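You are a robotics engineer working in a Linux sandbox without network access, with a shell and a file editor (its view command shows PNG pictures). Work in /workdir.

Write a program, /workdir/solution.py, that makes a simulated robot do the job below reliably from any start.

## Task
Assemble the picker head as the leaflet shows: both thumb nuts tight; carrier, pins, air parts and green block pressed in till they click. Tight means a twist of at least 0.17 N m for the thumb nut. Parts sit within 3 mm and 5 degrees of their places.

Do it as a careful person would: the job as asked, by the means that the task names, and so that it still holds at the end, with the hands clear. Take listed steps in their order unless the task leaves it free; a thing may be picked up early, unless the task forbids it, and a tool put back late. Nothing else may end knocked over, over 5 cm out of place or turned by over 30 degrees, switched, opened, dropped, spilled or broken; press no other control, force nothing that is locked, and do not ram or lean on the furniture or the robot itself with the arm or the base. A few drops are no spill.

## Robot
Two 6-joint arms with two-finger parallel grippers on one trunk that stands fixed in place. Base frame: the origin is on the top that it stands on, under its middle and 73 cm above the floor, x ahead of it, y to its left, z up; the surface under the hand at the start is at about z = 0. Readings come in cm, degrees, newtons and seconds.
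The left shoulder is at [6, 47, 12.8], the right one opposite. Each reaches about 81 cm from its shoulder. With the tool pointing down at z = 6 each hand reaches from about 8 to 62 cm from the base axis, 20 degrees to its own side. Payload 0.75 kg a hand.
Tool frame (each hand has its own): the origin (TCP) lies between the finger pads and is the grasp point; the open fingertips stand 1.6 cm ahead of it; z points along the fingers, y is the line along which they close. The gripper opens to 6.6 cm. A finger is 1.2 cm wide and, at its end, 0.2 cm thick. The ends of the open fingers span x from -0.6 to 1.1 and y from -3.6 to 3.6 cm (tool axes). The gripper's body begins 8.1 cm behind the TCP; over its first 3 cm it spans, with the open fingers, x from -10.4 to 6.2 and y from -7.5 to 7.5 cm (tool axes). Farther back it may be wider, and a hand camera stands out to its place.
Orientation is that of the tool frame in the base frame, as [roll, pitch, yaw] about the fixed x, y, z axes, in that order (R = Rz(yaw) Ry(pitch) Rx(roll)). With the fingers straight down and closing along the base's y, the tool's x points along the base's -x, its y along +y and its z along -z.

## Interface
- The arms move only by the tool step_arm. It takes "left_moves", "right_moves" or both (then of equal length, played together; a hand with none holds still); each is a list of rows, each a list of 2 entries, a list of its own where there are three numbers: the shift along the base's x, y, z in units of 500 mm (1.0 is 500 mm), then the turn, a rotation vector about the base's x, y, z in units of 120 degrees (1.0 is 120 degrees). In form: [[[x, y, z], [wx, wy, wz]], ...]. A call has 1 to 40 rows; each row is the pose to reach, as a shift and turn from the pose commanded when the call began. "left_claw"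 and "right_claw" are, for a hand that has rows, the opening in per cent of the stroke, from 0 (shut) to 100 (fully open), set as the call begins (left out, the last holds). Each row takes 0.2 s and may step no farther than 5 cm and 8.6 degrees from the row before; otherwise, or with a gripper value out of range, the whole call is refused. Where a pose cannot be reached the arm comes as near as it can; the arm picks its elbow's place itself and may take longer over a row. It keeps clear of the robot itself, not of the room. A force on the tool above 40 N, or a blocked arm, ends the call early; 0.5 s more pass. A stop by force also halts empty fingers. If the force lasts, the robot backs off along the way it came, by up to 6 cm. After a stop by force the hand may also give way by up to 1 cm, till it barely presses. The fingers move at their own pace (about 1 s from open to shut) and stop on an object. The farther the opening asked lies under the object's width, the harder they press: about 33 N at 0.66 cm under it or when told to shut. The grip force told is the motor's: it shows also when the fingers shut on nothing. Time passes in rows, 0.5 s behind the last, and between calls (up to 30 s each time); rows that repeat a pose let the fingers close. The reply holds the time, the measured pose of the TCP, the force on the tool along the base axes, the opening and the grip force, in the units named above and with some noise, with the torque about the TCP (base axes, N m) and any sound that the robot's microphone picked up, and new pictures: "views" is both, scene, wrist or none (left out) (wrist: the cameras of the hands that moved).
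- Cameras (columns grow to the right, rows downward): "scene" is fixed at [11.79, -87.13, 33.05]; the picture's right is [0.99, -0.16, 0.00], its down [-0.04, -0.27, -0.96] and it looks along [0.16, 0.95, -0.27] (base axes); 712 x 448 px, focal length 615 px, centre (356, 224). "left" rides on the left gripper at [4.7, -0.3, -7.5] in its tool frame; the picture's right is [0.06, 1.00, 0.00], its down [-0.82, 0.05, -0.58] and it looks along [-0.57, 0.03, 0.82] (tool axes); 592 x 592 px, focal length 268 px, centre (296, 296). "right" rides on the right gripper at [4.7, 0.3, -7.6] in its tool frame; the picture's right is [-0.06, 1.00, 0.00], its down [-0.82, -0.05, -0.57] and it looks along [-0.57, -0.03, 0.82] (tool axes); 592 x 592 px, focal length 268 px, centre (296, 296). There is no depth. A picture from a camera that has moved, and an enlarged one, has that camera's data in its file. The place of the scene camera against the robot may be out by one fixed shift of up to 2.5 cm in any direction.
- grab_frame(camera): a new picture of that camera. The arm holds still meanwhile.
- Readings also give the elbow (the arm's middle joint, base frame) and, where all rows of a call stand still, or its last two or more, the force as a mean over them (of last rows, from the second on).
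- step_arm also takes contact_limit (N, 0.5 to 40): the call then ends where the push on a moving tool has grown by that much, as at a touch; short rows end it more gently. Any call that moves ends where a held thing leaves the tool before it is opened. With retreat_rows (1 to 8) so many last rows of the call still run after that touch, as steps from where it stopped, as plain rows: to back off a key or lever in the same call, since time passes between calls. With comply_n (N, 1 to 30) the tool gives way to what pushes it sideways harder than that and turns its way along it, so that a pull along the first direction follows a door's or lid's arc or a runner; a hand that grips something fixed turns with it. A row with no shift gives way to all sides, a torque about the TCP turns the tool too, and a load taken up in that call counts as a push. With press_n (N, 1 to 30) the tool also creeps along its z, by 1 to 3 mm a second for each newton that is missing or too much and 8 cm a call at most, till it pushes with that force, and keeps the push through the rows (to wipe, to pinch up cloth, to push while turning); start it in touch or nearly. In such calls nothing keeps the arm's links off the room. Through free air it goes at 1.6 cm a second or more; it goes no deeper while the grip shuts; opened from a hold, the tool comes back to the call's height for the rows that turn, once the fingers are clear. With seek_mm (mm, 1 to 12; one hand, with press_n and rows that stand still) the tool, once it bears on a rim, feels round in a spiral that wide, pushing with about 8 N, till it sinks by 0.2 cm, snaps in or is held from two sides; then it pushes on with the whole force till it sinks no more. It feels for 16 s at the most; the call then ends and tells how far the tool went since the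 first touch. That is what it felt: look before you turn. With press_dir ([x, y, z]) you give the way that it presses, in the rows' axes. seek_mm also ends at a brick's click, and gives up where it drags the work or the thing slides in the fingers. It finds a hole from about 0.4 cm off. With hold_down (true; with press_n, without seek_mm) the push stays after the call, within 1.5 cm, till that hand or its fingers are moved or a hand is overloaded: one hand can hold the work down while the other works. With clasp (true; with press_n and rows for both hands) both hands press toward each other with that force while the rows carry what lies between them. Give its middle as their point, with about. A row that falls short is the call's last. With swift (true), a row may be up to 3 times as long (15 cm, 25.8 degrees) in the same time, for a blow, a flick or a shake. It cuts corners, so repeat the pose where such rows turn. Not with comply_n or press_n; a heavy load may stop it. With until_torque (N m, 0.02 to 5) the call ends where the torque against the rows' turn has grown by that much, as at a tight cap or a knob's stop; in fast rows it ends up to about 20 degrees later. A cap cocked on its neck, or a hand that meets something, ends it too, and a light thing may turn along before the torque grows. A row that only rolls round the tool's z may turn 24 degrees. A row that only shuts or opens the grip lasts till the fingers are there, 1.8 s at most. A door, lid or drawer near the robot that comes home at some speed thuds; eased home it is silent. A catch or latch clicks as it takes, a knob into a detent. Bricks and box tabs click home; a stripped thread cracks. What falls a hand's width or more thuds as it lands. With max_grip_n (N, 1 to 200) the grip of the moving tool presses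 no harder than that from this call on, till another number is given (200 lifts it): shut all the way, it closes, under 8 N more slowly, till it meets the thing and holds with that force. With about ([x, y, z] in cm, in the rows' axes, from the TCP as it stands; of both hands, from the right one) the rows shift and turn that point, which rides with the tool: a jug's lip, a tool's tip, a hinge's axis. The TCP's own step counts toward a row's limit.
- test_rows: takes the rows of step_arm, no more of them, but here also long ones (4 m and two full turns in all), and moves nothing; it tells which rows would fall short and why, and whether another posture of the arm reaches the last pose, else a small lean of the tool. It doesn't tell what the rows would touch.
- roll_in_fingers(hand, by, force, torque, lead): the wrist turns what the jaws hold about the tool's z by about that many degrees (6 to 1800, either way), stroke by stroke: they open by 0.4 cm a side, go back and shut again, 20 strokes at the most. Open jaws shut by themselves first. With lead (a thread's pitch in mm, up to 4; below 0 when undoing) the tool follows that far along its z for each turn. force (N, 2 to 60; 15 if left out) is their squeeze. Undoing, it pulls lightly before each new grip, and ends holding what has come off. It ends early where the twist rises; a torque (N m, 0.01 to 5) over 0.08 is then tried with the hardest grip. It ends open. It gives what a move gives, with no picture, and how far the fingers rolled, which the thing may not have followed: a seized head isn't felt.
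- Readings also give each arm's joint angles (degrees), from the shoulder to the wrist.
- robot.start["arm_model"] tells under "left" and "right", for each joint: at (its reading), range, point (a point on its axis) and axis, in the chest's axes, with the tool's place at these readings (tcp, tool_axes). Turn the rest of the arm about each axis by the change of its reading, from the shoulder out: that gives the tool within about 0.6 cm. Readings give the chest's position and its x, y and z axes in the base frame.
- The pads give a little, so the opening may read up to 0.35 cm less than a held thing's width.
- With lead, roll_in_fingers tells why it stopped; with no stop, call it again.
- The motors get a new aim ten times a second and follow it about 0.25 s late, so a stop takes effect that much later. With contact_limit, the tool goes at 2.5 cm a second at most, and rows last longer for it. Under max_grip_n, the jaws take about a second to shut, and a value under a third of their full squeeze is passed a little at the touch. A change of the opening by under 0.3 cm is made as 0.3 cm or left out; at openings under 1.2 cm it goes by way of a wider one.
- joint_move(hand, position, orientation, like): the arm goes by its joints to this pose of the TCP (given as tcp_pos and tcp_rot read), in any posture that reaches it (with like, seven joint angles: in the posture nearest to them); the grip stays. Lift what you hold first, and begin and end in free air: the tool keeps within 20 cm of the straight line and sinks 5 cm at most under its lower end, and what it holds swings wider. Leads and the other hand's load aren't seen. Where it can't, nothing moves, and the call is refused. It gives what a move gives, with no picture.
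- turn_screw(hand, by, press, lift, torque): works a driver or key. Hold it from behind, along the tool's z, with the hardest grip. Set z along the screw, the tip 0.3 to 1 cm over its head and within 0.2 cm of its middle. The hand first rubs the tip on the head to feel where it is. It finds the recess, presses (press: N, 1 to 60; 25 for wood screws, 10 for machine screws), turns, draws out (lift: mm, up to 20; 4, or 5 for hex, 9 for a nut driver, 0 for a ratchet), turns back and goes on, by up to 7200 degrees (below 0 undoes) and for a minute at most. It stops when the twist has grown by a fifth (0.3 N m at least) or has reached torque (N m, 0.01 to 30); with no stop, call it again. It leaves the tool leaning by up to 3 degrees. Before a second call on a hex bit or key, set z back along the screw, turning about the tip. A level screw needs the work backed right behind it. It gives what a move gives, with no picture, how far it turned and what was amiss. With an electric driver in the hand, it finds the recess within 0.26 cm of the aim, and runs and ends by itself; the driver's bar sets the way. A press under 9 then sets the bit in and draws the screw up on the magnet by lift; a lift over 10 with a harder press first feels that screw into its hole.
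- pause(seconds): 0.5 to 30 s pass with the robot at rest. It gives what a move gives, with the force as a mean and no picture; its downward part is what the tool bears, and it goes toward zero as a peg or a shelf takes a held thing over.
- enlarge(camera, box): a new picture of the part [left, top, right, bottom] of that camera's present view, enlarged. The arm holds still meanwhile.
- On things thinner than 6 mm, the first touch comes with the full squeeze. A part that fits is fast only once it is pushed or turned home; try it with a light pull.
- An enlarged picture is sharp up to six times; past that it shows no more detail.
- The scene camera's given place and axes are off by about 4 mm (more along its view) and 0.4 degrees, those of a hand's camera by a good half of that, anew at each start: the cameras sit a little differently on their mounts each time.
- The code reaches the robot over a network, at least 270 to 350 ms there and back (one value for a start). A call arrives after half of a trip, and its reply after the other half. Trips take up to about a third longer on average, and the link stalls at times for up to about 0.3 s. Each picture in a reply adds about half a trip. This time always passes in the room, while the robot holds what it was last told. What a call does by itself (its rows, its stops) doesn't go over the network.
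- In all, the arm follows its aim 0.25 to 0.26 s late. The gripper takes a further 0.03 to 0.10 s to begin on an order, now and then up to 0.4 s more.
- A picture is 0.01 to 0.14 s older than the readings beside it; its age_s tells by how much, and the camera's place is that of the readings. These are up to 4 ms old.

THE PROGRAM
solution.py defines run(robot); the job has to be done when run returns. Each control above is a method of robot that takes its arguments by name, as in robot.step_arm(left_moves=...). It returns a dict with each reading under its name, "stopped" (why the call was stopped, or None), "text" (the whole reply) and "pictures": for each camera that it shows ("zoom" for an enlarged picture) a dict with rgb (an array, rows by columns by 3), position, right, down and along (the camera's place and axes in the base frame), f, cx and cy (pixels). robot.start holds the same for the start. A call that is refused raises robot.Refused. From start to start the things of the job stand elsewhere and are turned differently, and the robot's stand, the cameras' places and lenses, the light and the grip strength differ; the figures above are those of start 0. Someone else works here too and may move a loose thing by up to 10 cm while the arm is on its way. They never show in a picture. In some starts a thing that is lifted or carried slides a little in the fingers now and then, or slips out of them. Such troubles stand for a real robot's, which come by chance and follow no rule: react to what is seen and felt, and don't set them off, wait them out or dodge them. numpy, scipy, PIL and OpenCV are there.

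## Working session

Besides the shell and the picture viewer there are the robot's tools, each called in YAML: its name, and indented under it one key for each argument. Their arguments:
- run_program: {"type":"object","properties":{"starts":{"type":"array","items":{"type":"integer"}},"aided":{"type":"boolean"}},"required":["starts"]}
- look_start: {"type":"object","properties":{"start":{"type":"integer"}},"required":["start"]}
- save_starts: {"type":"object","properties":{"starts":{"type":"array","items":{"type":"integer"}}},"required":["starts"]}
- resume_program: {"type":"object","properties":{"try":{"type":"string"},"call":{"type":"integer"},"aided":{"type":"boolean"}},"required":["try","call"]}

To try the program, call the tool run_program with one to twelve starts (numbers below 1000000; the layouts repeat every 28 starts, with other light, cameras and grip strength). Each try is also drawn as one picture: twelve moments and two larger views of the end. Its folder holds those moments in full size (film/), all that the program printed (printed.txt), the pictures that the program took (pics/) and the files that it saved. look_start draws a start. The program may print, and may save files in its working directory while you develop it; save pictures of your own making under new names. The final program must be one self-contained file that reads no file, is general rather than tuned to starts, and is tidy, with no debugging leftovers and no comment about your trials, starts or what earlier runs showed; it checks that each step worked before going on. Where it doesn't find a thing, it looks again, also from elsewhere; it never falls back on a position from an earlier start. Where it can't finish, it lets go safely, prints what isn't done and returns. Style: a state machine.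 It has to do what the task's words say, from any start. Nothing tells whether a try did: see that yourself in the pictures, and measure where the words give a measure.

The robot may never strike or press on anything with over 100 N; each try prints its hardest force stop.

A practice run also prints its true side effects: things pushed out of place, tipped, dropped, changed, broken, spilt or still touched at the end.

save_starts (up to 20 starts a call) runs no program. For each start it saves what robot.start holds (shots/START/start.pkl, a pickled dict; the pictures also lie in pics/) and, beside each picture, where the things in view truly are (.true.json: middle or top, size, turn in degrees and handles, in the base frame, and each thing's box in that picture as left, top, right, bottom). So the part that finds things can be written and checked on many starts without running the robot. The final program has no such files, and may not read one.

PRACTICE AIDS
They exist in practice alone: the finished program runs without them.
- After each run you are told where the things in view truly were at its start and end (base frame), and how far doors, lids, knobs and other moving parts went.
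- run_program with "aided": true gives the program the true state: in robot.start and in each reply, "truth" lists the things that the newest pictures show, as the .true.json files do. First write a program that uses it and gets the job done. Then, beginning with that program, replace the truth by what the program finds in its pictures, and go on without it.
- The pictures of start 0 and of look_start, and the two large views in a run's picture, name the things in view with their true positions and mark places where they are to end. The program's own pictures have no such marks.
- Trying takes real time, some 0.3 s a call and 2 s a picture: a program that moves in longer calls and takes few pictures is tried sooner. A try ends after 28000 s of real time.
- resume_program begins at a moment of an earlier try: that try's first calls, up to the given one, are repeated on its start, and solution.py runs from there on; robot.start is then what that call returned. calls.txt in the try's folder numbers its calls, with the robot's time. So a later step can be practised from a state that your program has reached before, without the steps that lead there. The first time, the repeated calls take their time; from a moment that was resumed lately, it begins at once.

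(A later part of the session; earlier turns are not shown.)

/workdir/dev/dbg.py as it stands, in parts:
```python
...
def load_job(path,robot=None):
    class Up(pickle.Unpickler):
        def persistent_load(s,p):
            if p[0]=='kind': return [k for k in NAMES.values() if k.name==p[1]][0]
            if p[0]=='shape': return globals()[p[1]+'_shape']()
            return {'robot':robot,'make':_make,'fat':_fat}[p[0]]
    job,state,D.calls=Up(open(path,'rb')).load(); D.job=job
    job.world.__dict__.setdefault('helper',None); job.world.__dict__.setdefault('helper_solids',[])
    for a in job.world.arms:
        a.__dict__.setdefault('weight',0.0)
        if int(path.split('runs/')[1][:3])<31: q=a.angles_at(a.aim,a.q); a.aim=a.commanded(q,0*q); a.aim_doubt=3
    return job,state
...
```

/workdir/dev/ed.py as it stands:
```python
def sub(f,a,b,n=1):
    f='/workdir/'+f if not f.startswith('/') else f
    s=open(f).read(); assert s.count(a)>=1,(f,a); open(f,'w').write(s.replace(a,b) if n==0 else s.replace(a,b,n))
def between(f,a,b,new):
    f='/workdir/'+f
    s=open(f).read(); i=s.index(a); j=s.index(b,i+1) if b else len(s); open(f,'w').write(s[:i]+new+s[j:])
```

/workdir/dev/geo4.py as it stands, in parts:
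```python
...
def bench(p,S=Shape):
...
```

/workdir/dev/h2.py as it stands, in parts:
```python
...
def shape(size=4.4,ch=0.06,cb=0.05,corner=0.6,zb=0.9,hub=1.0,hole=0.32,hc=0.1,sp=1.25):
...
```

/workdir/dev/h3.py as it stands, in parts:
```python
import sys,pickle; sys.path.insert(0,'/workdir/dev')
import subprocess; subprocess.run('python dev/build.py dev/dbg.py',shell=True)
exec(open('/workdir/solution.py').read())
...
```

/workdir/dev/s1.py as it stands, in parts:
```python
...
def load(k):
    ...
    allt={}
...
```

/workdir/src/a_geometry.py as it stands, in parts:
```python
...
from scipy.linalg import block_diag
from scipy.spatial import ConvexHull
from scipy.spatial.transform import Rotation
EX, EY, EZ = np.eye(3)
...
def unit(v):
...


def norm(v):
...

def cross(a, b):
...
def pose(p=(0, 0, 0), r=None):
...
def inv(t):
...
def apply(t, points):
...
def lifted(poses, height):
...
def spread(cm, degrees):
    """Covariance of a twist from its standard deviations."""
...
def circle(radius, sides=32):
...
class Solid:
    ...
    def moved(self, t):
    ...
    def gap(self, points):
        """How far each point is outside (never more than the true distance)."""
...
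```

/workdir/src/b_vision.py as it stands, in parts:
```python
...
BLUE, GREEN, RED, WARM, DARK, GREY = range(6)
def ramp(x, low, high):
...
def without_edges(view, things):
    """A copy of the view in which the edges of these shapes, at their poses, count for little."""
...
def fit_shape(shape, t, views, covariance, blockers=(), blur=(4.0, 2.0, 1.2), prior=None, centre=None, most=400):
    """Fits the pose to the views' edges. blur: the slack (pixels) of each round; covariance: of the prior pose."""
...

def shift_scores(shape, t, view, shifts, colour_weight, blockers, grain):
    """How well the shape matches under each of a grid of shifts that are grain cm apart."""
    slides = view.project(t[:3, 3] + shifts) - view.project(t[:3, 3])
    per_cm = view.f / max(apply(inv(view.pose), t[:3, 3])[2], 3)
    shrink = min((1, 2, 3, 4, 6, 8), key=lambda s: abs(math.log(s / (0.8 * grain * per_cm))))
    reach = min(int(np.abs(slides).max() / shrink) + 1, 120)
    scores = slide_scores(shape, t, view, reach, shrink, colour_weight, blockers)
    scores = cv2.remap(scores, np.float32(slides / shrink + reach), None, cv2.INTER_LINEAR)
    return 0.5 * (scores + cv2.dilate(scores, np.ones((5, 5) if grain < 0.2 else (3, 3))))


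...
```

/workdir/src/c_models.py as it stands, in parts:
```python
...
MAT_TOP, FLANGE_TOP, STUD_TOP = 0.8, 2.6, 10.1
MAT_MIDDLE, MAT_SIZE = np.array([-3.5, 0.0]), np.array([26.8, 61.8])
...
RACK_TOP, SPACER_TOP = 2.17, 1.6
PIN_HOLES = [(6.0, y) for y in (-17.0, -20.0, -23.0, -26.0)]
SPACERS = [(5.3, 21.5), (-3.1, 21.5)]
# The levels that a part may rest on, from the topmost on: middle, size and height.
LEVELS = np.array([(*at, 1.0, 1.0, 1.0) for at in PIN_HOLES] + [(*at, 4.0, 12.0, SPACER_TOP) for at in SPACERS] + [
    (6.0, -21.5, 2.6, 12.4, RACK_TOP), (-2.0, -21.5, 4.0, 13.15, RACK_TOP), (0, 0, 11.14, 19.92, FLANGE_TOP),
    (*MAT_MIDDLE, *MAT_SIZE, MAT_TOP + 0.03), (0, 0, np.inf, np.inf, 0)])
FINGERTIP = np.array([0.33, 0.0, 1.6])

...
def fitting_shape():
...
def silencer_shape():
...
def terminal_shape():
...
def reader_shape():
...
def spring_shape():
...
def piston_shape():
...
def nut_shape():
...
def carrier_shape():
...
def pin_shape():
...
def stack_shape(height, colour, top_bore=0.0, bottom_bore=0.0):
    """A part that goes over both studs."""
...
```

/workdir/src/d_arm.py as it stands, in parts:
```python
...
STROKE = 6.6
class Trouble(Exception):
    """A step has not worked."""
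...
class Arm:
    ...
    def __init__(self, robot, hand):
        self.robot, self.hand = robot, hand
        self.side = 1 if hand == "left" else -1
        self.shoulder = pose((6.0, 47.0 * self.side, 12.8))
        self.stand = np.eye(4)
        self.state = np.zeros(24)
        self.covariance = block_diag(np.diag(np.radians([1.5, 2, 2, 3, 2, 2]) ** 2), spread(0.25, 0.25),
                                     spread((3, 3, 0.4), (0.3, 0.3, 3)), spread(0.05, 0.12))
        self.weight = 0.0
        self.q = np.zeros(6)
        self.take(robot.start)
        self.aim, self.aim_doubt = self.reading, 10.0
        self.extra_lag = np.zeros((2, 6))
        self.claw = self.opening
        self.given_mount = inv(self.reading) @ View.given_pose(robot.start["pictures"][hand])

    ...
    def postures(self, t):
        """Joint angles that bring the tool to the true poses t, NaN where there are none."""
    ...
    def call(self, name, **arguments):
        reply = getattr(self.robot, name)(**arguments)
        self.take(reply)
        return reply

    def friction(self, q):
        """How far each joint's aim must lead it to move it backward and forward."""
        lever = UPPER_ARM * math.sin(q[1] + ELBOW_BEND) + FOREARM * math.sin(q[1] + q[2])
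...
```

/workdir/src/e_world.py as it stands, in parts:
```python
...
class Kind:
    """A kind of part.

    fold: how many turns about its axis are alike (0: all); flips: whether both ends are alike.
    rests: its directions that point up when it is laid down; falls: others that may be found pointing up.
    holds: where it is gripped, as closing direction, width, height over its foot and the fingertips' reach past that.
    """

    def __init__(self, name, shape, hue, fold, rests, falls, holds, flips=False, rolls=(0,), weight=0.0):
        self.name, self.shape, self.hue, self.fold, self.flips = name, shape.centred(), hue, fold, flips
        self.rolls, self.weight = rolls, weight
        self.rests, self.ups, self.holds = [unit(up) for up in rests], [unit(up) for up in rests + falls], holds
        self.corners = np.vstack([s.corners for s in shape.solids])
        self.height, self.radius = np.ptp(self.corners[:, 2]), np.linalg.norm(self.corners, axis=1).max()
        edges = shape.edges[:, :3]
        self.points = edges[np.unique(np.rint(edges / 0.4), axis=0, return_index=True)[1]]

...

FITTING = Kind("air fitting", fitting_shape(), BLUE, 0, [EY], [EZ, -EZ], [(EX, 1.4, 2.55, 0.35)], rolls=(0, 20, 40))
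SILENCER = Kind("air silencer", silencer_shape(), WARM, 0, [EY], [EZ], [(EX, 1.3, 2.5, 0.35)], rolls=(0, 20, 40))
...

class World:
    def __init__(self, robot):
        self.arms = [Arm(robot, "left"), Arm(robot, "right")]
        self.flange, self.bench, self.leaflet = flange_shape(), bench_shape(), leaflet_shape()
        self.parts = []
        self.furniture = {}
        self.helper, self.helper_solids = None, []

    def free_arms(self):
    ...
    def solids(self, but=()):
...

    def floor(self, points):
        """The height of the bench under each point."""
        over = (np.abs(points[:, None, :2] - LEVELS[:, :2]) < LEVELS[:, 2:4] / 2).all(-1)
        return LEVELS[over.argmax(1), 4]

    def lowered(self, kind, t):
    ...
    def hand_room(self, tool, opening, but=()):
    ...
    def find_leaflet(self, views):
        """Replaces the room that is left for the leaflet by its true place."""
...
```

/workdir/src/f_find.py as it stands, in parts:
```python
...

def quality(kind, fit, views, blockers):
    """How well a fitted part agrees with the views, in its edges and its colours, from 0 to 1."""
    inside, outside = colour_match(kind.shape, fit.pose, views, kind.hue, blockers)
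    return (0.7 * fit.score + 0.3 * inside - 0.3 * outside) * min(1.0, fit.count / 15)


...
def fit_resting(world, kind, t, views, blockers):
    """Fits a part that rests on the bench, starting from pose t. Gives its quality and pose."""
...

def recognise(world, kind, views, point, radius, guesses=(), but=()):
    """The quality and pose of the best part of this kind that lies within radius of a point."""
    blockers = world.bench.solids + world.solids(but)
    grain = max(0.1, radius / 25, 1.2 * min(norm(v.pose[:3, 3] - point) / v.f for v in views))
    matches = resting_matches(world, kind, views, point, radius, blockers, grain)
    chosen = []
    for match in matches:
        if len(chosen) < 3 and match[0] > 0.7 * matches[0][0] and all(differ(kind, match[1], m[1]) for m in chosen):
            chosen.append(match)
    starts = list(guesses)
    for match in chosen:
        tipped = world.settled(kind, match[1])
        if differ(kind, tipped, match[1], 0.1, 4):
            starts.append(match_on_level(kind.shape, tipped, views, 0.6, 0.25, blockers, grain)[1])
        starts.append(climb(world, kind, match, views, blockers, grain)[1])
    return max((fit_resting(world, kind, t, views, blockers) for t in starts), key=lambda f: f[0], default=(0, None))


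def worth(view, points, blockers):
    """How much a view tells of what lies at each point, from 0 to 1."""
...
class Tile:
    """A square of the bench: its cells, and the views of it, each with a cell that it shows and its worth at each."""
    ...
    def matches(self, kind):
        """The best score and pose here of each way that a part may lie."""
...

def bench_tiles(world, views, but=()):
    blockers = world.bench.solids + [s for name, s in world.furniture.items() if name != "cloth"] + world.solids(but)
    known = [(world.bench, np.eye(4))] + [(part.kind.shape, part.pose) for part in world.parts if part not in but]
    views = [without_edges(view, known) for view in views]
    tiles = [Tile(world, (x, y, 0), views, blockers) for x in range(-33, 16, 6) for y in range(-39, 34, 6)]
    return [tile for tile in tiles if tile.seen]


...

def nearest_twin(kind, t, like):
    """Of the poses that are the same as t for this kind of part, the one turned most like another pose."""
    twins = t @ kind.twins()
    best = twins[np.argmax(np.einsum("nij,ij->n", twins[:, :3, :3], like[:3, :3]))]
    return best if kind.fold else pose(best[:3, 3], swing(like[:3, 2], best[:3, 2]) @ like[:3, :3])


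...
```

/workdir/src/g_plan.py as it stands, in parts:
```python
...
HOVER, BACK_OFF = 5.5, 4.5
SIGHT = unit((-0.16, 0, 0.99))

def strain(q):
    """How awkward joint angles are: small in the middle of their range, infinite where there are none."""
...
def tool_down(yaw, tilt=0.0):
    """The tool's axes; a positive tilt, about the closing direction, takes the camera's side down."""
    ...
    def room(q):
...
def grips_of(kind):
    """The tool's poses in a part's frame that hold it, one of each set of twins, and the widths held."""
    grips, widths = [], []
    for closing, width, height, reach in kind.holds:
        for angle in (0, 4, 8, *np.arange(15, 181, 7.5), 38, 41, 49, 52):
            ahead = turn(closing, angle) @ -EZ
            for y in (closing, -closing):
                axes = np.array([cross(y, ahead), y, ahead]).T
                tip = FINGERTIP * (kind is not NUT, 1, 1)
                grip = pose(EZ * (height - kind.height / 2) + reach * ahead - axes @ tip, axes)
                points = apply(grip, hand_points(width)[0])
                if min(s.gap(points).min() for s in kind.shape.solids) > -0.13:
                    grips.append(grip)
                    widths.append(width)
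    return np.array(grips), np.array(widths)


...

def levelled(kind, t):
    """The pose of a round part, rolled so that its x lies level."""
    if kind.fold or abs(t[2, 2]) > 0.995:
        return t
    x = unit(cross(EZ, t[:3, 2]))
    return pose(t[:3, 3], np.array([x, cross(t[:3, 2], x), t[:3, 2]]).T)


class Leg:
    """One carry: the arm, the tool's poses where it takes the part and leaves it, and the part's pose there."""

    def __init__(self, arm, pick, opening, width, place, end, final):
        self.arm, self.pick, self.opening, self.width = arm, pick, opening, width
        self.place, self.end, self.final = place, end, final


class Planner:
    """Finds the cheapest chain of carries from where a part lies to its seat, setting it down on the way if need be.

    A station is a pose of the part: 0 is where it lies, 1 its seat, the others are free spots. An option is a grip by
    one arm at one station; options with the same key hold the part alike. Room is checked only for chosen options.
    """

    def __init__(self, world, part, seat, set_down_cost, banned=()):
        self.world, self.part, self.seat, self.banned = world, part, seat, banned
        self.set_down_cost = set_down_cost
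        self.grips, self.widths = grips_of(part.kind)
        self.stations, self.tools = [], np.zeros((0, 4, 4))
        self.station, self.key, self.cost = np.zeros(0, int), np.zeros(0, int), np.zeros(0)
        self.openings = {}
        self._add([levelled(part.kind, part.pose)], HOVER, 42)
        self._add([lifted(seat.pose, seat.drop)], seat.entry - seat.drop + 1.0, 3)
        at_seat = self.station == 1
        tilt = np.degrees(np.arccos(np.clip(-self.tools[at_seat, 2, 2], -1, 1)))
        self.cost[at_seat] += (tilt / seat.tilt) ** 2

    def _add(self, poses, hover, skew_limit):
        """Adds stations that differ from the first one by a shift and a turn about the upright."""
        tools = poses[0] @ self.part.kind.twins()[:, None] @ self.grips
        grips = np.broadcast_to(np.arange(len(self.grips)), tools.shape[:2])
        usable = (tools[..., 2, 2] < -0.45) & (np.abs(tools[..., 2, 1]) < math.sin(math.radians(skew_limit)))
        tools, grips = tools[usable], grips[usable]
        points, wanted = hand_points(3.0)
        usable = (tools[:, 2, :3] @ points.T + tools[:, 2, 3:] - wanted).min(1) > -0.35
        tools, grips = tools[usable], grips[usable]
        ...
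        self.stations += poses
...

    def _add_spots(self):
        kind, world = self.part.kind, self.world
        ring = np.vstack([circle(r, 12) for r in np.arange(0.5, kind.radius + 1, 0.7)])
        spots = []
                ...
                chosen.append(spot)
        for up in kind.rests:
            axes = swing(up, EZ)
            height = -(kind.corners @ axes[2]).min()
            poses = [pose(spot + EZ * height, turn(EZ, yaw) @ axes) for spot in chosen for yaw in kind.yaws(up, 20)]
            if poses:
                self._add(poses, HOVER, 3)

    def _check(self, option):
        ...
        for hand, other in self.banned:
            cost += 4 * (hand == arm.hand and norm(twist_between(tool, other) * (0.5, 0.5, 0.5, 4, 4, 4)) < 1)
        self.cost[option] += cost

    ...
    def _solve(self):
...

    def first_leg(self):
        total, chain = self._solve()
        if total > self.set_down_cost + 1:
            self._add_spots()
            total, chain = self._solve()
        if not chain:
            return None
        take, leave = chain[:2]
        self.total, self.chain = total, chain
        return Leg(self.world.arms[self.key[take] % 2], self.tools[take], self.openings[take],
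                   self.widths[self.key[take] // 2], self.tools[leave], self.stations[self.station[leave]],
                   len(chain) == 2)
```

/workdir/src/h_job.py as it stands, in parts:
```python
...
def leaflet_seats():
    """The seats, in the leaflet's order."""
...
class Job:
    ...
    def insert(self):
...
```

View /workdir/pics/a.png

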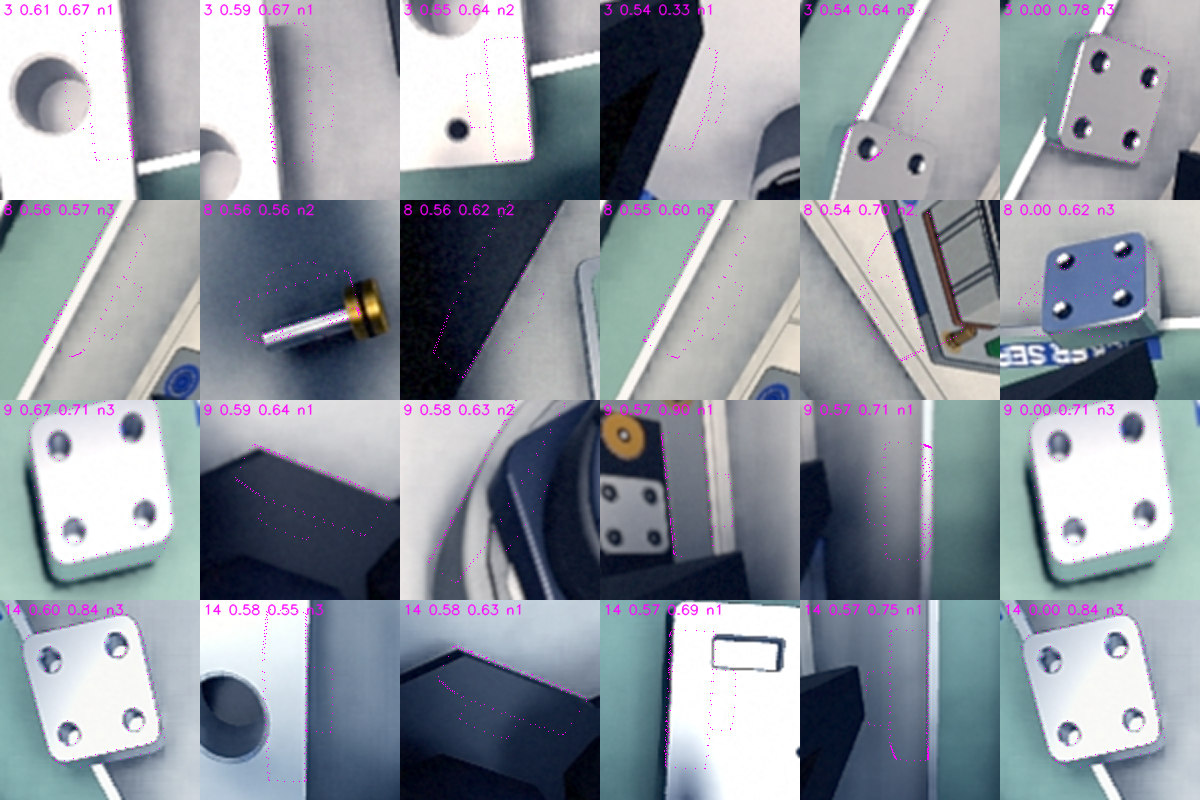

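```bash
cd /workdir; for r in 016 017 018 034 038; do echo == $r; grep -h -E "push|heard|seated|INSERT" runs/${r}_start1/log.txt | sed -E 's/ +/ /g; s/\[ /[/g; s/ \]/]/g; s/TRUE.*//; s/push \(([0-9]+),.*miss/push \1 miss/' | cut -c1-110 | tail -22; done; grep -h -E "seated|recognise|held " runs/0{19,20,22,24,25,26}_start1/log.txt | awk '{print $3,$4,$5,$6}' | sed -E 's/(change|miss).*//' | tr '\n' ';' | cut -c1-1500
```

```text
== 016
 56 110s INSERT air silencer
 65 125s push 5 part err [0.02 -0.07 0.79 -0.87 -0.41 -0.] F [-0.29 -4.61 15.03] T [0.27 -0.2 0.32] [(array([-
 66 127s push 10 part err [0.01 -0.05 0.76 -1.09 -0.46 -0.] F [-0.83 -3.16 22.95] T [0.18 -0.31 0.33] [(array(
 67 129s ! step_arm None | heard: snap
 67 129s push 15 part err [-0.32 0.15 -0.24 -0.82 0.64 -0.] F [1.88 -7.37 23.] T [0.03 -0.27 0.29] [(array([-3
 68 130s push 20 part err [-0.36 0.09 -0.38 -1.07 0.73 -0.] F [1.3 1.9 -3.7] T [0.03 -0.09 0.08] [(array([-3.6
== 017
 53 107s INSERT air silencer
 57 116s push 2 miss [-0.04 0.08 0.47 0.07 -0.15 -0.] F [-1. -2.2 8.] T [0.15 -0.14 0.12] 
 58 117s push 4 miss [-0.05 0.07 0.21 -0.14 -0.08 0.] F [2.8 -7. 7.8] T [0.09 -0.14 0.19] 
 59 119s ! step_arm None | heard: snap
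 59 119s push 6 miss [-0.02 0.05 0.11 -0.27 -0.04 0.] F [-0.1 -3.4 15.7] T [0.18 -0.16 0.42] 
 60 120s push () miss [-0.03 0.04 0.11 -0.41 -0. -0.] F [-1.1 5.4 -2.7] T [0.05 -0.05 -0.06] 
 81 162s INSERT air fitting
 87 174s push 2 miss [-0.05 -0.04 0.15 0.14 -0.31 -0.] F [-0.2 1.6 8.9] T [-0.17 -0.07 -0.3] 
 88 176s push 4 miss [-0.06 -0.02 0.13 0.22 -0.59 -0.] F [0.5 4.5 13.1] T [0.25 -0.23 0.29] 
 89 178s push 6 miss [-0.07 -0.04 0.13 0.56 -0.75 -0.] F [2.4 13.8 16.4] T [0.03 -0.15 -0.21] 
 90 179s ! step_arm None | heard: snap
 90 179s push 8 miss [-0.11 -0.01 0.04 0.93 -0.99 -0.] F [3. 16.6 19.7] T [-0.21 -0.1 -0.48] 
 91 181s push () miss [-0.07 -0.03 0.06 0.98 -0.97 0.] F [0.4 -8.1 -1.4] T [-0.02 0. 0.25] 
== 018
 114 228s INSERT green block
 118 236s push 2 miss [0.04 0.33 0.78 0.77 -0.16 -0.39] F [0.7 1.4 8.] T [-0.11 0.12 0.07] 
 119 237s push 4 miss [-0.01 0.35 0.57 0.86 -0.06 -0.04] F [-1.5 -1.3 9.9] T [-0.08 -0.03 0.01] 
 120 239s ! step_arm None | heard: snap
 120 239s push 6 miss [-0.03 0.3 0.15 1.06 -0.13 0.25] F [4.9 6.3 13.] T [-0.1 0.07 0.11] 
 121 241s push () miss [-0.01 0.29 0.14 1.06 -0.13 0.16] F [-2. -0.2 -4.9] T [0.15 -0.22 -0.08] 
 162 334s INSERT code reader
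== 034
 329 651s INSERT thumb nut
 424 978s seated 0.84 miss [0.03 0. -0.09 0.18 1.06 -0.] cpu 0.2
 443 1021s INSERT thumb nut
 526 1331s seated 0.86 miss [0.04 -0. -0.11 -0.04 0.95 0.] cpu 0.2
 546 1381s INSERT pin carrier
 550 1390s push 4 miss [-0.05 -0.11 0.72 0.09 0.13 -0.27] F [12.7 22.4 6.2] T [-0.12 0.1 0.03] 
 551 1392s push 8 miss [-0.16 -0.24 0.71 0.18 0.03 -0.07] F [7.4 15. 6.3] T [0.37 -0.27 -0.07] 
 552 1393s push 12 miss [-0.16 -0.31 0.68 0.38 -0.06 -0.07] F [11.9 22.4 11.9] T [-0.04 0.12 -0.02] 
 553 1395s push 16 miss [-0.17 -0.34 0.66 0.47 -0.25 0.18] F [7.8 14.8 12.5] T [0.25 -0.03 0.03] 
 554 1397s push 20 miss [-0.23 -0.4 0.51 0.67 -0.34 0.2] F [3.2 7.9 10.9] T [0.66 -0.44 -0.17] 
 555 1398s ! step_arm None | heard: snap
 555 1398s push 24 miss [-0.24 -0.4 0.11 0.66 -0.44 0.3] F [9.1 18. 18.1] T [0.05 0.04 0.03] 
 561 1406s seated 0.83 miss [0.05 0.09 0.12 -4.85 0.78 -0.17] cpu 0.2
== 038
recognise insulating plate 0.62;held 0.58 ;recognise cylinder block 0.84;held 0.78 ;held 0.81 ;held 0.83 ;recognise cylinder block 0.84;held 0.79 ;held 0.79 ;recognise spring 0.86 [-25.17;recognise spring 0.79 [-25.18;held 0.96 ;held 0.96 ;recognise piston 0.83 [-14.33;recognise piston 0.78 [-14.38;recognise piston 0.78 [-14.38;held 0.77 ;held 0.74 ;recognise end plate 0.85;held 0.85 ;held 0.85 ;
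```

```bash
cd /workdir; python - <<'E'
import sys; sys.path.insert(0,'dev')
from ed import *
# models / world
sub('src/a_geometry.py','from scipy.spatial import','from scipy.optimize import linear_sum_assignment\nfrom scipy.spatial import')
between('src/c_models.py','LEVELS = np.array(','FINGERTIP =','''LEVELS = [(*at, 4.0, 12.0, SPACER_TOP) for at in SPACERS] + [
    (6.0, -21.5, 2.6, 12.4, RACK_TOP), (-2.0, -21.5, 4.0, 13.15, RACK_TOP), (0, 0, 11.14, 19.92, FLANGE_TOP),
    (*MAT_MIDDLE, *MAT_SIZE, MAT_TOP + 0.03), (0, 0, np.inf, np.inf, 0)]
''')
sub('src/e_world.py','''        over = (np.abs(points[:, None, :2] - LEVELS[:, :2]) < LEVELS[:, 2:4] / 2).all(-1)
        return LEVELS[over.argmax(1), 4]
''','''        over = (np.abs(points[:, None, :2] - self.levels[:, :2]) < self.levels[:, 2:4] / 2).all(-1)
        return self.levels[over.argmax(1), 4]

    def mount(self, part):
        """Notes that a part is in its seat. A broad one becomes a level that others may come to lie on."""
        part.mounted = True
        low, high = part.kind.corners.min(0), part.kind.corners.max(0)
        if min(high[:2] - low[:2]) > 4:
            self.levels = np.vstack([(0, 0, *(high - low)[:2], part.pose[2, 3] + high[2]), self.levels])
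''')
sub('src/e_world.py','''        self.furniture = {}
''','''        self.furniture, self.levels = {}, np.array(LEVELS)
''')
sub('src/e_world.py','''    rests: its directions that point up when it is laid down; falls: others that may be found pointing up.''','''    rests: its directions that point up when the robot lays it down; ups: those that may be found pointing up.''')
sub('src/e_world.py','rests, falls, holds,','rests, ups, holds,')
sub('src/e_world.py','[unit(up) for up in rests + falls]','[unit(up) for up in ups]')
between('src/e_world.py','FITTING = Kind(','class World:','''PLATE_HOLDS = [(EX, 5.2, 0.4, 0.6), (EX, 5.2, 0.4, 0.3)]
FITTING = Kind("air fitting", fitting_shape(), BLUE, 0, [EY], [EY, EZ, -EZ], [(EX, 1.4, 2.55, 0.35)], rolls=(0, 20, 40))
SILENCER = Kind("air silencer", silencer_shape(), WARM, 0, [EY], [EY, EZ], [(EX, 1.3, 2.5, 0.35)], rolls=(0, 20, 40))
TERMINAL = Kind("green block", terminal_shape(), GREEN, 2, [EY, EX], [EY, EX, EZ, -EZ],
                [(EX, 3.0, 2.0, 0.4), (EY, 1.5, 2.0, 0.5)])
READER = Kind("code reader", reader_shape(), WARM, 2, [EZ, EY, EX], [EZ, EY, EX, -EZ],
              [(EX, 3.0, 3.4, 0.7), (EY, 2.4, 3.4, 0.8)])
INSULATOR = Kind("insulating plate", stack_shape(0.8, RED), RED, 2, [EZ], [EZ], PLATE_HOLDS, True, weight=0.5)
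CYLINDER = Kind("cylinder block", stack_shape(4.6, GREY, 1.24), GREY, 2, [EZ], [EZ], [(EX, 5.2, 3.0, 1.1)], weight=4.0)
SPRING = Kind("spring", spring_shape(), RED, 0, [EZ], [EZ, EY], [(EX, 2.27, 1.55, 0.5)], True)
PISTON = Kind("piston", piston_shape(), WARM, 0, [EZ], [EZ, (0, 1, -0.15)], [(EX, 1.2, 4.0, 0.4)], weight=0.6)
END_PLATE = Kind("end plate", stack_shape(0.8, DARK, 0.7, 0.7), DARK, 2, [EZ], [EZ], PLATE_HOLDS, True, weight=1.0)
NUT = Kind("thumb nut", nut_shape(), WARM, 0, [EZ, EY], [EZ, EY, -EZ], [(EX, 2.47, 1.05, 0.8)])
CARRIER = Kind("pin carrier", carrier_shape(), GREY, 4, [EZ, EY], [EZ, -EZ, (0, 0.55, 1), (0.4, 0.4, 1)],
               [(EX, 4.4, 1.6, 0.65)])
PIN = Kind("pin", pin_shape(), DARK, 0, [EY], [EY], [(EX, 1.1, 1.7, 0.45)])


class Part:
    """One part: where it was last seen, the views that showed it there, and whether it is mounted or in the rack."""

    def __init__(self, kind, t, views=(), racked=False):
        self.kind, self.views, self.racked, self.mounted = kind, list(views), racked, False
        self.put(t)

    def put(self, t):
        self.pose = t
        self.solids = [s.moved(t) for s in self.kind.shape.solids]

    def overlaps(self, other):
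        return any(np.mean(np.min([s.gap(apply(a.pose, a.kind.points)) for s in b.solids], 0) < 0.1) > 0.25
                   for a, b in ((self, other), (other, self)))


''')
sub('src/e_world.py','''    def floor(self''','''    def blockers(self, but=()):
        """Everything that is known to hide what lies behind it."""
        return self.bench.solids + [s for name, s in self.furniture.items() if name != "cloth"] + self.solids(but)

    def floor(self''')
# find
sub('src/f_find.py','''    blockers = world.bench.solids + world.solids(but)
    grain''','''    blockers = world.blockers(but)
    grain''')
sub('src/f_find.py','''    starts = list(guesses)
''','''    starts = []
''')
sub('src/f_find.py','''    return max((fit_resting(world, kind, t, views, blockers) for t in starts), key=lambda f: f[0], default=(0, None))
''','''    fits = [fit_resting(world, kind, t, views, blockers) for t in [guess] + starts]
    return max(fits, key=lambda f: f[0] + 0.02 * (f is fits[0]))


def agreement(world, part, views):
    """How well the views agree with a part that lies just where it is believed to."""
    per_cm = max(v.f / norm(v.pose[:3, 3] - part.pose[:3, 3]) for v in views)
    blockers, blur = world.blockers([part]), np.maximum(np.array([0.08, 0.05, 0.04]) * per_cm, 1.2)
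    return quality(part.kind, fit_shape(part.kind.shape, part.pose, views, spread(0.06, 1.5), blockers, blur), views,
                   blockers)
''')
sub('src/f_find.py','''def recognise(world, kind, views, point, radius, guesses=(), but=()):
    """The quality and pose of the best part of this kind that lies within radius of a point."""
''','''def recognise(world, kind, views, guess, radius, but=()):
    """The quality and pose of the best part of this kind that lies within radius of a guessed pose."""
    point = guess[:3, 3]
''')
between('src/f_find.py','def bench_tiles(','def nearest_twin(','''def bench_tiles(world, views):
    known = [(world.bench, np.eye(4))] + [(part.kind.shape, part.pose) for part in world.parts]
    views, blockers = [without_edges(view, known) for view in views], world.blockers()
    tiles = [Tile(world, (x, y, 0), views, blockers) for x in range(-33, 16, 6) for y in range(-39, 34, 6)]
    return [tile for tile in tiles if tile.seen]


def best_views(world, views, point):
    """The three views, or fewer, that show a point best; the very best comes last."""
    worths = np.array([worth(view, point[None], world.blockers())[0] for view in views])
    return [views[k] for k in np.argsort(worths)[-3:] if worths[k] >= 0.4 * worths.max()]


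def sightings(world, kind, views, tiles, count):
    """What looks most like a part of this kind, in so many places of the bench: qualities and parts, best first."""
    places, found = [], []
    for _, t in sorted((match for tile in tiles for match in tile.matches(kind)), key=lambda m: -m[0]):
        if len(places) < count and all(norm((t - other)[:2, 3]) > max(0.8 * kind.radius, 1.8) for other in places):
            places.append(t)
    for t in places:
        chosen = best_views(world, views, t[:3, 3])
        score, t = recognise(world, kind, chosen, t, 1.0)
        part = Part(kind, t, chosen)
        if not any(part.overlaps(other) for other in world.parts):
            found.append((score, part))
    return sorted(found, key=lambda f: -f[0])


def racked_pins(world, views):
    """The pins that the views show standing in the rack, other than those that are known."""
    pins = [Part(PIN, pose((*hole, RACK_TOP - 0.88 + PIN.height / 2)), racked=True) for hole in PIN_HOLES]
    return [pin for pin in pins if not any(pin.overlaps(other) for other in world.parts)
            and agreement(world, pin, best_views(world, views, pin.pose[:3, 3] + EZ)) > RACKED]


def find_parts(world, kinds, views):
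    """The qualities and the parts, one for each of the listed kinds, that together explain the views best."""
    tiles = bench_tiles(world, views)
    found = [f for kind in dict.fromkeys(kinds) for f in sightings(world, kind, views, tiles, 3 + kinds.count(kind))]
    places, parts, scores = [], {}, np.zeros((len(kinds), len(found)))
    for score, part in sorted(found, key=lambda f: -f[0]):
        place = next((k for k, first in enumerate(places) if part.overlaps(first)), len(places))
        places += [part] * (place == len(places))
        for row, kind in enumerate(kinds):
            if kind is part.kind and score > scores[row, place]:
                scores[row, place], parts[row, place] = score, part
    return [(scores[cell], parts[cell]) for cell in zip(*linear_sum_assignment(-scores)) if cell in parts]


''')
sub('src/f_find.py','''def quality(''','''RACKED, THERE, SURE = 0.45, 0.58, 0.74


def quality(''')
sub('src/f_find.py','-\n\nRACKED','-\n\nRACKED')
sub('src/b_vision.py','''def shift_scores(''','''def shift_scores(''')
sub('dev/dbg.py',"job.world.__dict__.setdefault('helper',None);","job.world.__dict__.setdefault('levels',np.array(LEVELS)); job.world.__dict__.setdefault('helper',None);")
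E
python dev/build.py dev/dbg.py; cat > dev/s7.py <<'E'
exec(open('/workdir/dev/s1.py').read())
say=lambda *a:None; snap=lambda *a:None
for k in map(int,sys.argv[1:]):
    job,views,tr=load(k); w=job.world; t=time.process_time()
    f=w.find_leaflet(views); o=''
    for at in PIN_HOLES+[(-2,-16.5),(-2,-21)]:
        p=Part(PIN,pose((*at,3.54))); o+=' %02d'%(100*agreement(w,p,best_views(w,views,p.pose[:3,3]+EZ)))
    w.parts+=racked_pins(w,views); o+=' |'
    for sc,p in find_parts(w,[s.kind for s in leaflet_seats() if s.kind is not PIN],views):
        near=min((x for x in tr if x[0] is p.kind),key=lambda x:norm(x[1]-p.pose[:3,3])); d=norm(near[1]-p.pose[:3,3])
        o+=' %s %02d%s'%(p.kind.name.split()[-1][:4],100*sc,'' if d<0.35 else ' !%.1f'%d)
    print(k,'cpu %.0f'%(time.process_time()-t),o)
E
(python dev/s7.py 0 3 4 5 7 > /tmp/o1 2>&1 & python dev/s7.py 8 9 13 14 > /tmp/o2 2>&1; wait); cat /tmp/o1 /tmp/o2
```

```text
2289 lines
Still running in the background as job /tmp/bash_jobs.1000/b4d079373544 (pid 6731).
```

```bash
cd /workdir; cat /tmp/o1 /tmp/o2; python - <<'E'
import sys; sys.path.insert(0,'dev')
from ed import *
between('src/g_plan.py','def levelled(','class Leg:','''def tamping_pose(world, part):
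    """The arm and the tool's pose that set the tips of the shut fingers on top of a part."""
    top = apply(part.pose, EZ * part.kind.height / 2)
    axes = [tool_down(yaw, tilt) for yaw in range(0, 360, 15) for tilt in (-16, -8, 0, 8, 16)]
    tools = np.array([pose(top - r @ FINGERTIP, r) for r in axes])
    options = []
    for arm in world.free_arms():
        costs = strain(arm.postures(tools)) + strain(arm.postures(lifted(tools, 3))) + 30 * (1 + tools[:, 2, 2])
        options += [(cost, arm, tool) for cost, tool in zip(costs, tools) if cost < 10]
    for _, arm, tool in sorted(options, key=lambda option: option[0]):
        if world.hand_room(lifted(tool, -0.5), 0.0, [part]) > 0:
            return arm, tool
    raise Trouble("there is no room to press it")


def free_spots(world, part):
    """Level places where a part can be laid down, the roomiest first."""
    ring = np.vstack([circle(r, 12) for r in np.arange(0.5, part.kind.radius + 1, 0.7)])
    spots, chosen = [], []
    for x, y in itertools.product((-13.0, -10.0, -21.0, -25.0), np.arange(-27.0, 28, 3)):
        floors = world.floor(ring + (x, y))
        if np.ptp(floors) < 0.1 and world.room(np.c_[ring + (x, y), floors + 1.2], 0, [part], 6) > 1.1:
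            near = min([norm(s.centre[:2] - (x, y)) - s.radius for s in world.solids([part])] + [8])
            spots.append((near + 2 * (floors[0] > 0), np.array([x, y, floors[0]])))
    for _, spot in sorted(spots, key=lambda s: -s[0]):
        if len(chosen) < 8 and all(norm(spot - other) > 6.5 for other in chosen):
            chosen.append(spot)
    return chosen


def rolled(kind, t, direction):
    """The pose of a round part, rolled so that its x comes as near as it can to a direction."""
    y = cross(t[:3, 2], direction)
    if kind.fold or norm(y) < 0.1:
        return t
    return pose(t[:3, 3], np.array([cross(unit(y), t[:3, 2]), unit(y), t[:3, 2]]).T)


''')
between('src/g_plan.py','    def __init__(self, world, part, seat, set_down_cost','    def _add(self','''    def __init__(self, world, part, seat, set_down_cost, banned, holder=None):
        self.world, self.part, self.seat, self.banned = world, part, seat, banned
        self.set_down_cost = set_down_cost
        self.grips, self.widths = grips_of(part.kind)
        self.stations, self.tools = [], np.zeros((0, 4, 4))
        self.station, self.key, self.cost = np.zeros(0, int), np.zeros(0, int), np.zeros(0)
        self.openings = {}
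        if holder:
            self._add_held(holder)
        else:
            self._add([rolled(part.kind, part.pose, cross(EZ, part.pose[:3, 2]))], HOVER, 42)
        self._add([lifted(seat.pose, seat.drop)], seat.entry - seat.drop + 1.0, 6)
        at_seat = self.tools[self.station == 1]
        costs = (np.degrees(np.arccos(np.clip(-at_seat[:, 2, 2], -1, 1))) / seat.tilt) ** 2
        if part.kind.height > 1.3 * part.kind.radius:
            costs += 1.5 * ramp(-at_seat[:, 2, :3] @ TO_FINGERTIPS, 0.9, 0.97)
        self.cost[self.station == 1] += costs

    def _add_held(self, arm):
        """Makes the grip that an arm has on the part the only option at the first station."""
        tool = arm.tool()
        t = rolled(self.part.kind, self.part.pose, tool[:3, 1])
        self.stations, self.tools, self.openings = [t], tool[None], {0: STROKE}
        self.station, self.cost = np.array([0]), np.array([0.0])
        self.key = np.array([2 * len(self.grips) + self.world.arms.index(arm)])
        self.grips, self.widths = np.r_[self.grips, [inv(t) @ tool]], np.r_[self.widths, arm.opening + 0.1]

''')
between('src/g_plan.py','    def _add_spots(','        for up in kind.rests:','''    def _add_spots(self):
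        kind, spots = self.part.kind, free_spots(self.world, self.part)
''')
sub('src/g_plan.py','for spot in chosen for yaw','for spot in spots for yaw')
sub('src/g_plan.py','self._add(poses, HOVER, 3)','self._add(poses, HOVER, 6)')
sub('src/g_plan.py','SIGHT = unit((-0.16, 0, 0.99))','SIGHT, TO_FINGERTIPS = unit((-0.16, 0, 0.99)), unit((-0.47, 0, 0.88))')
sub('src/g_plan.py','cost += 4 * (hand','cost += 2.5 * (hand')
sub('src/g_plan.py','''                    widths.append(width)
    return np.array(grips), np.array(widths)''','''                    widths.append(width)
    return np.array(grips), np.array(widths)''')
between('src/g_plan.py','    def first_leg(',None,'''    def first_leg(self):
        """The first carry of the cheapest chain, or None."""
        total, chain = self._solve()
        if total > self.set_down_cost + 1:
            self._add_spots()
            total, chain = self._solve()
        if not chain:
            return None
        take, leave = chain[:2]
        return Leg(self.part, self.world.arms[self.key[take] % 2], self.tools[take], self.openings[take],
                   self.widths[self.key[take] // 2], self.tools[leave], self.stations[self.station[leave]],
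                   len(chain) == 2, total)
''')
between('src/g_plan.py','class Leg:','class Planner:','''class Leg:
    """One carry: the tool's poses where an arm takes a part and leaves it, and the part's pose there."""

    def __init__(self, part, arm, pick, opening, width, place, end, final, cost):
        self.part, self.arm, self.pick, self.opening, self.width = part, arm, pick, opening, width
        self.place, self.end, self.final, self.cost = place, end, final, cost


''')
sub('src/d_arm.py','''        self.take(reply)
        return reply
''','''        self.take(reply)
        self.clicked |= any("snap" in line or "click" in line for line in reply["text"].split("\\n") if "heard" in line)
        return reply
''')
sub('src/d_arm.py','''        self.weight = 0.0
''','''        self.weight, self.clicked = 0.0, False
''')
E
grep -n "heard" runs/034_start1/log.txt | head -3; grep -rhn "heard" runs/*/log.txt | sed -E 's/.*heard/heard/' | sort | uniq -c
```

```text
251: 555 1398s    ! step_arm None | heard: snap
      7 heard: snap
      1 heard: thud / stops so far: 2, the hardest at 40 N
```

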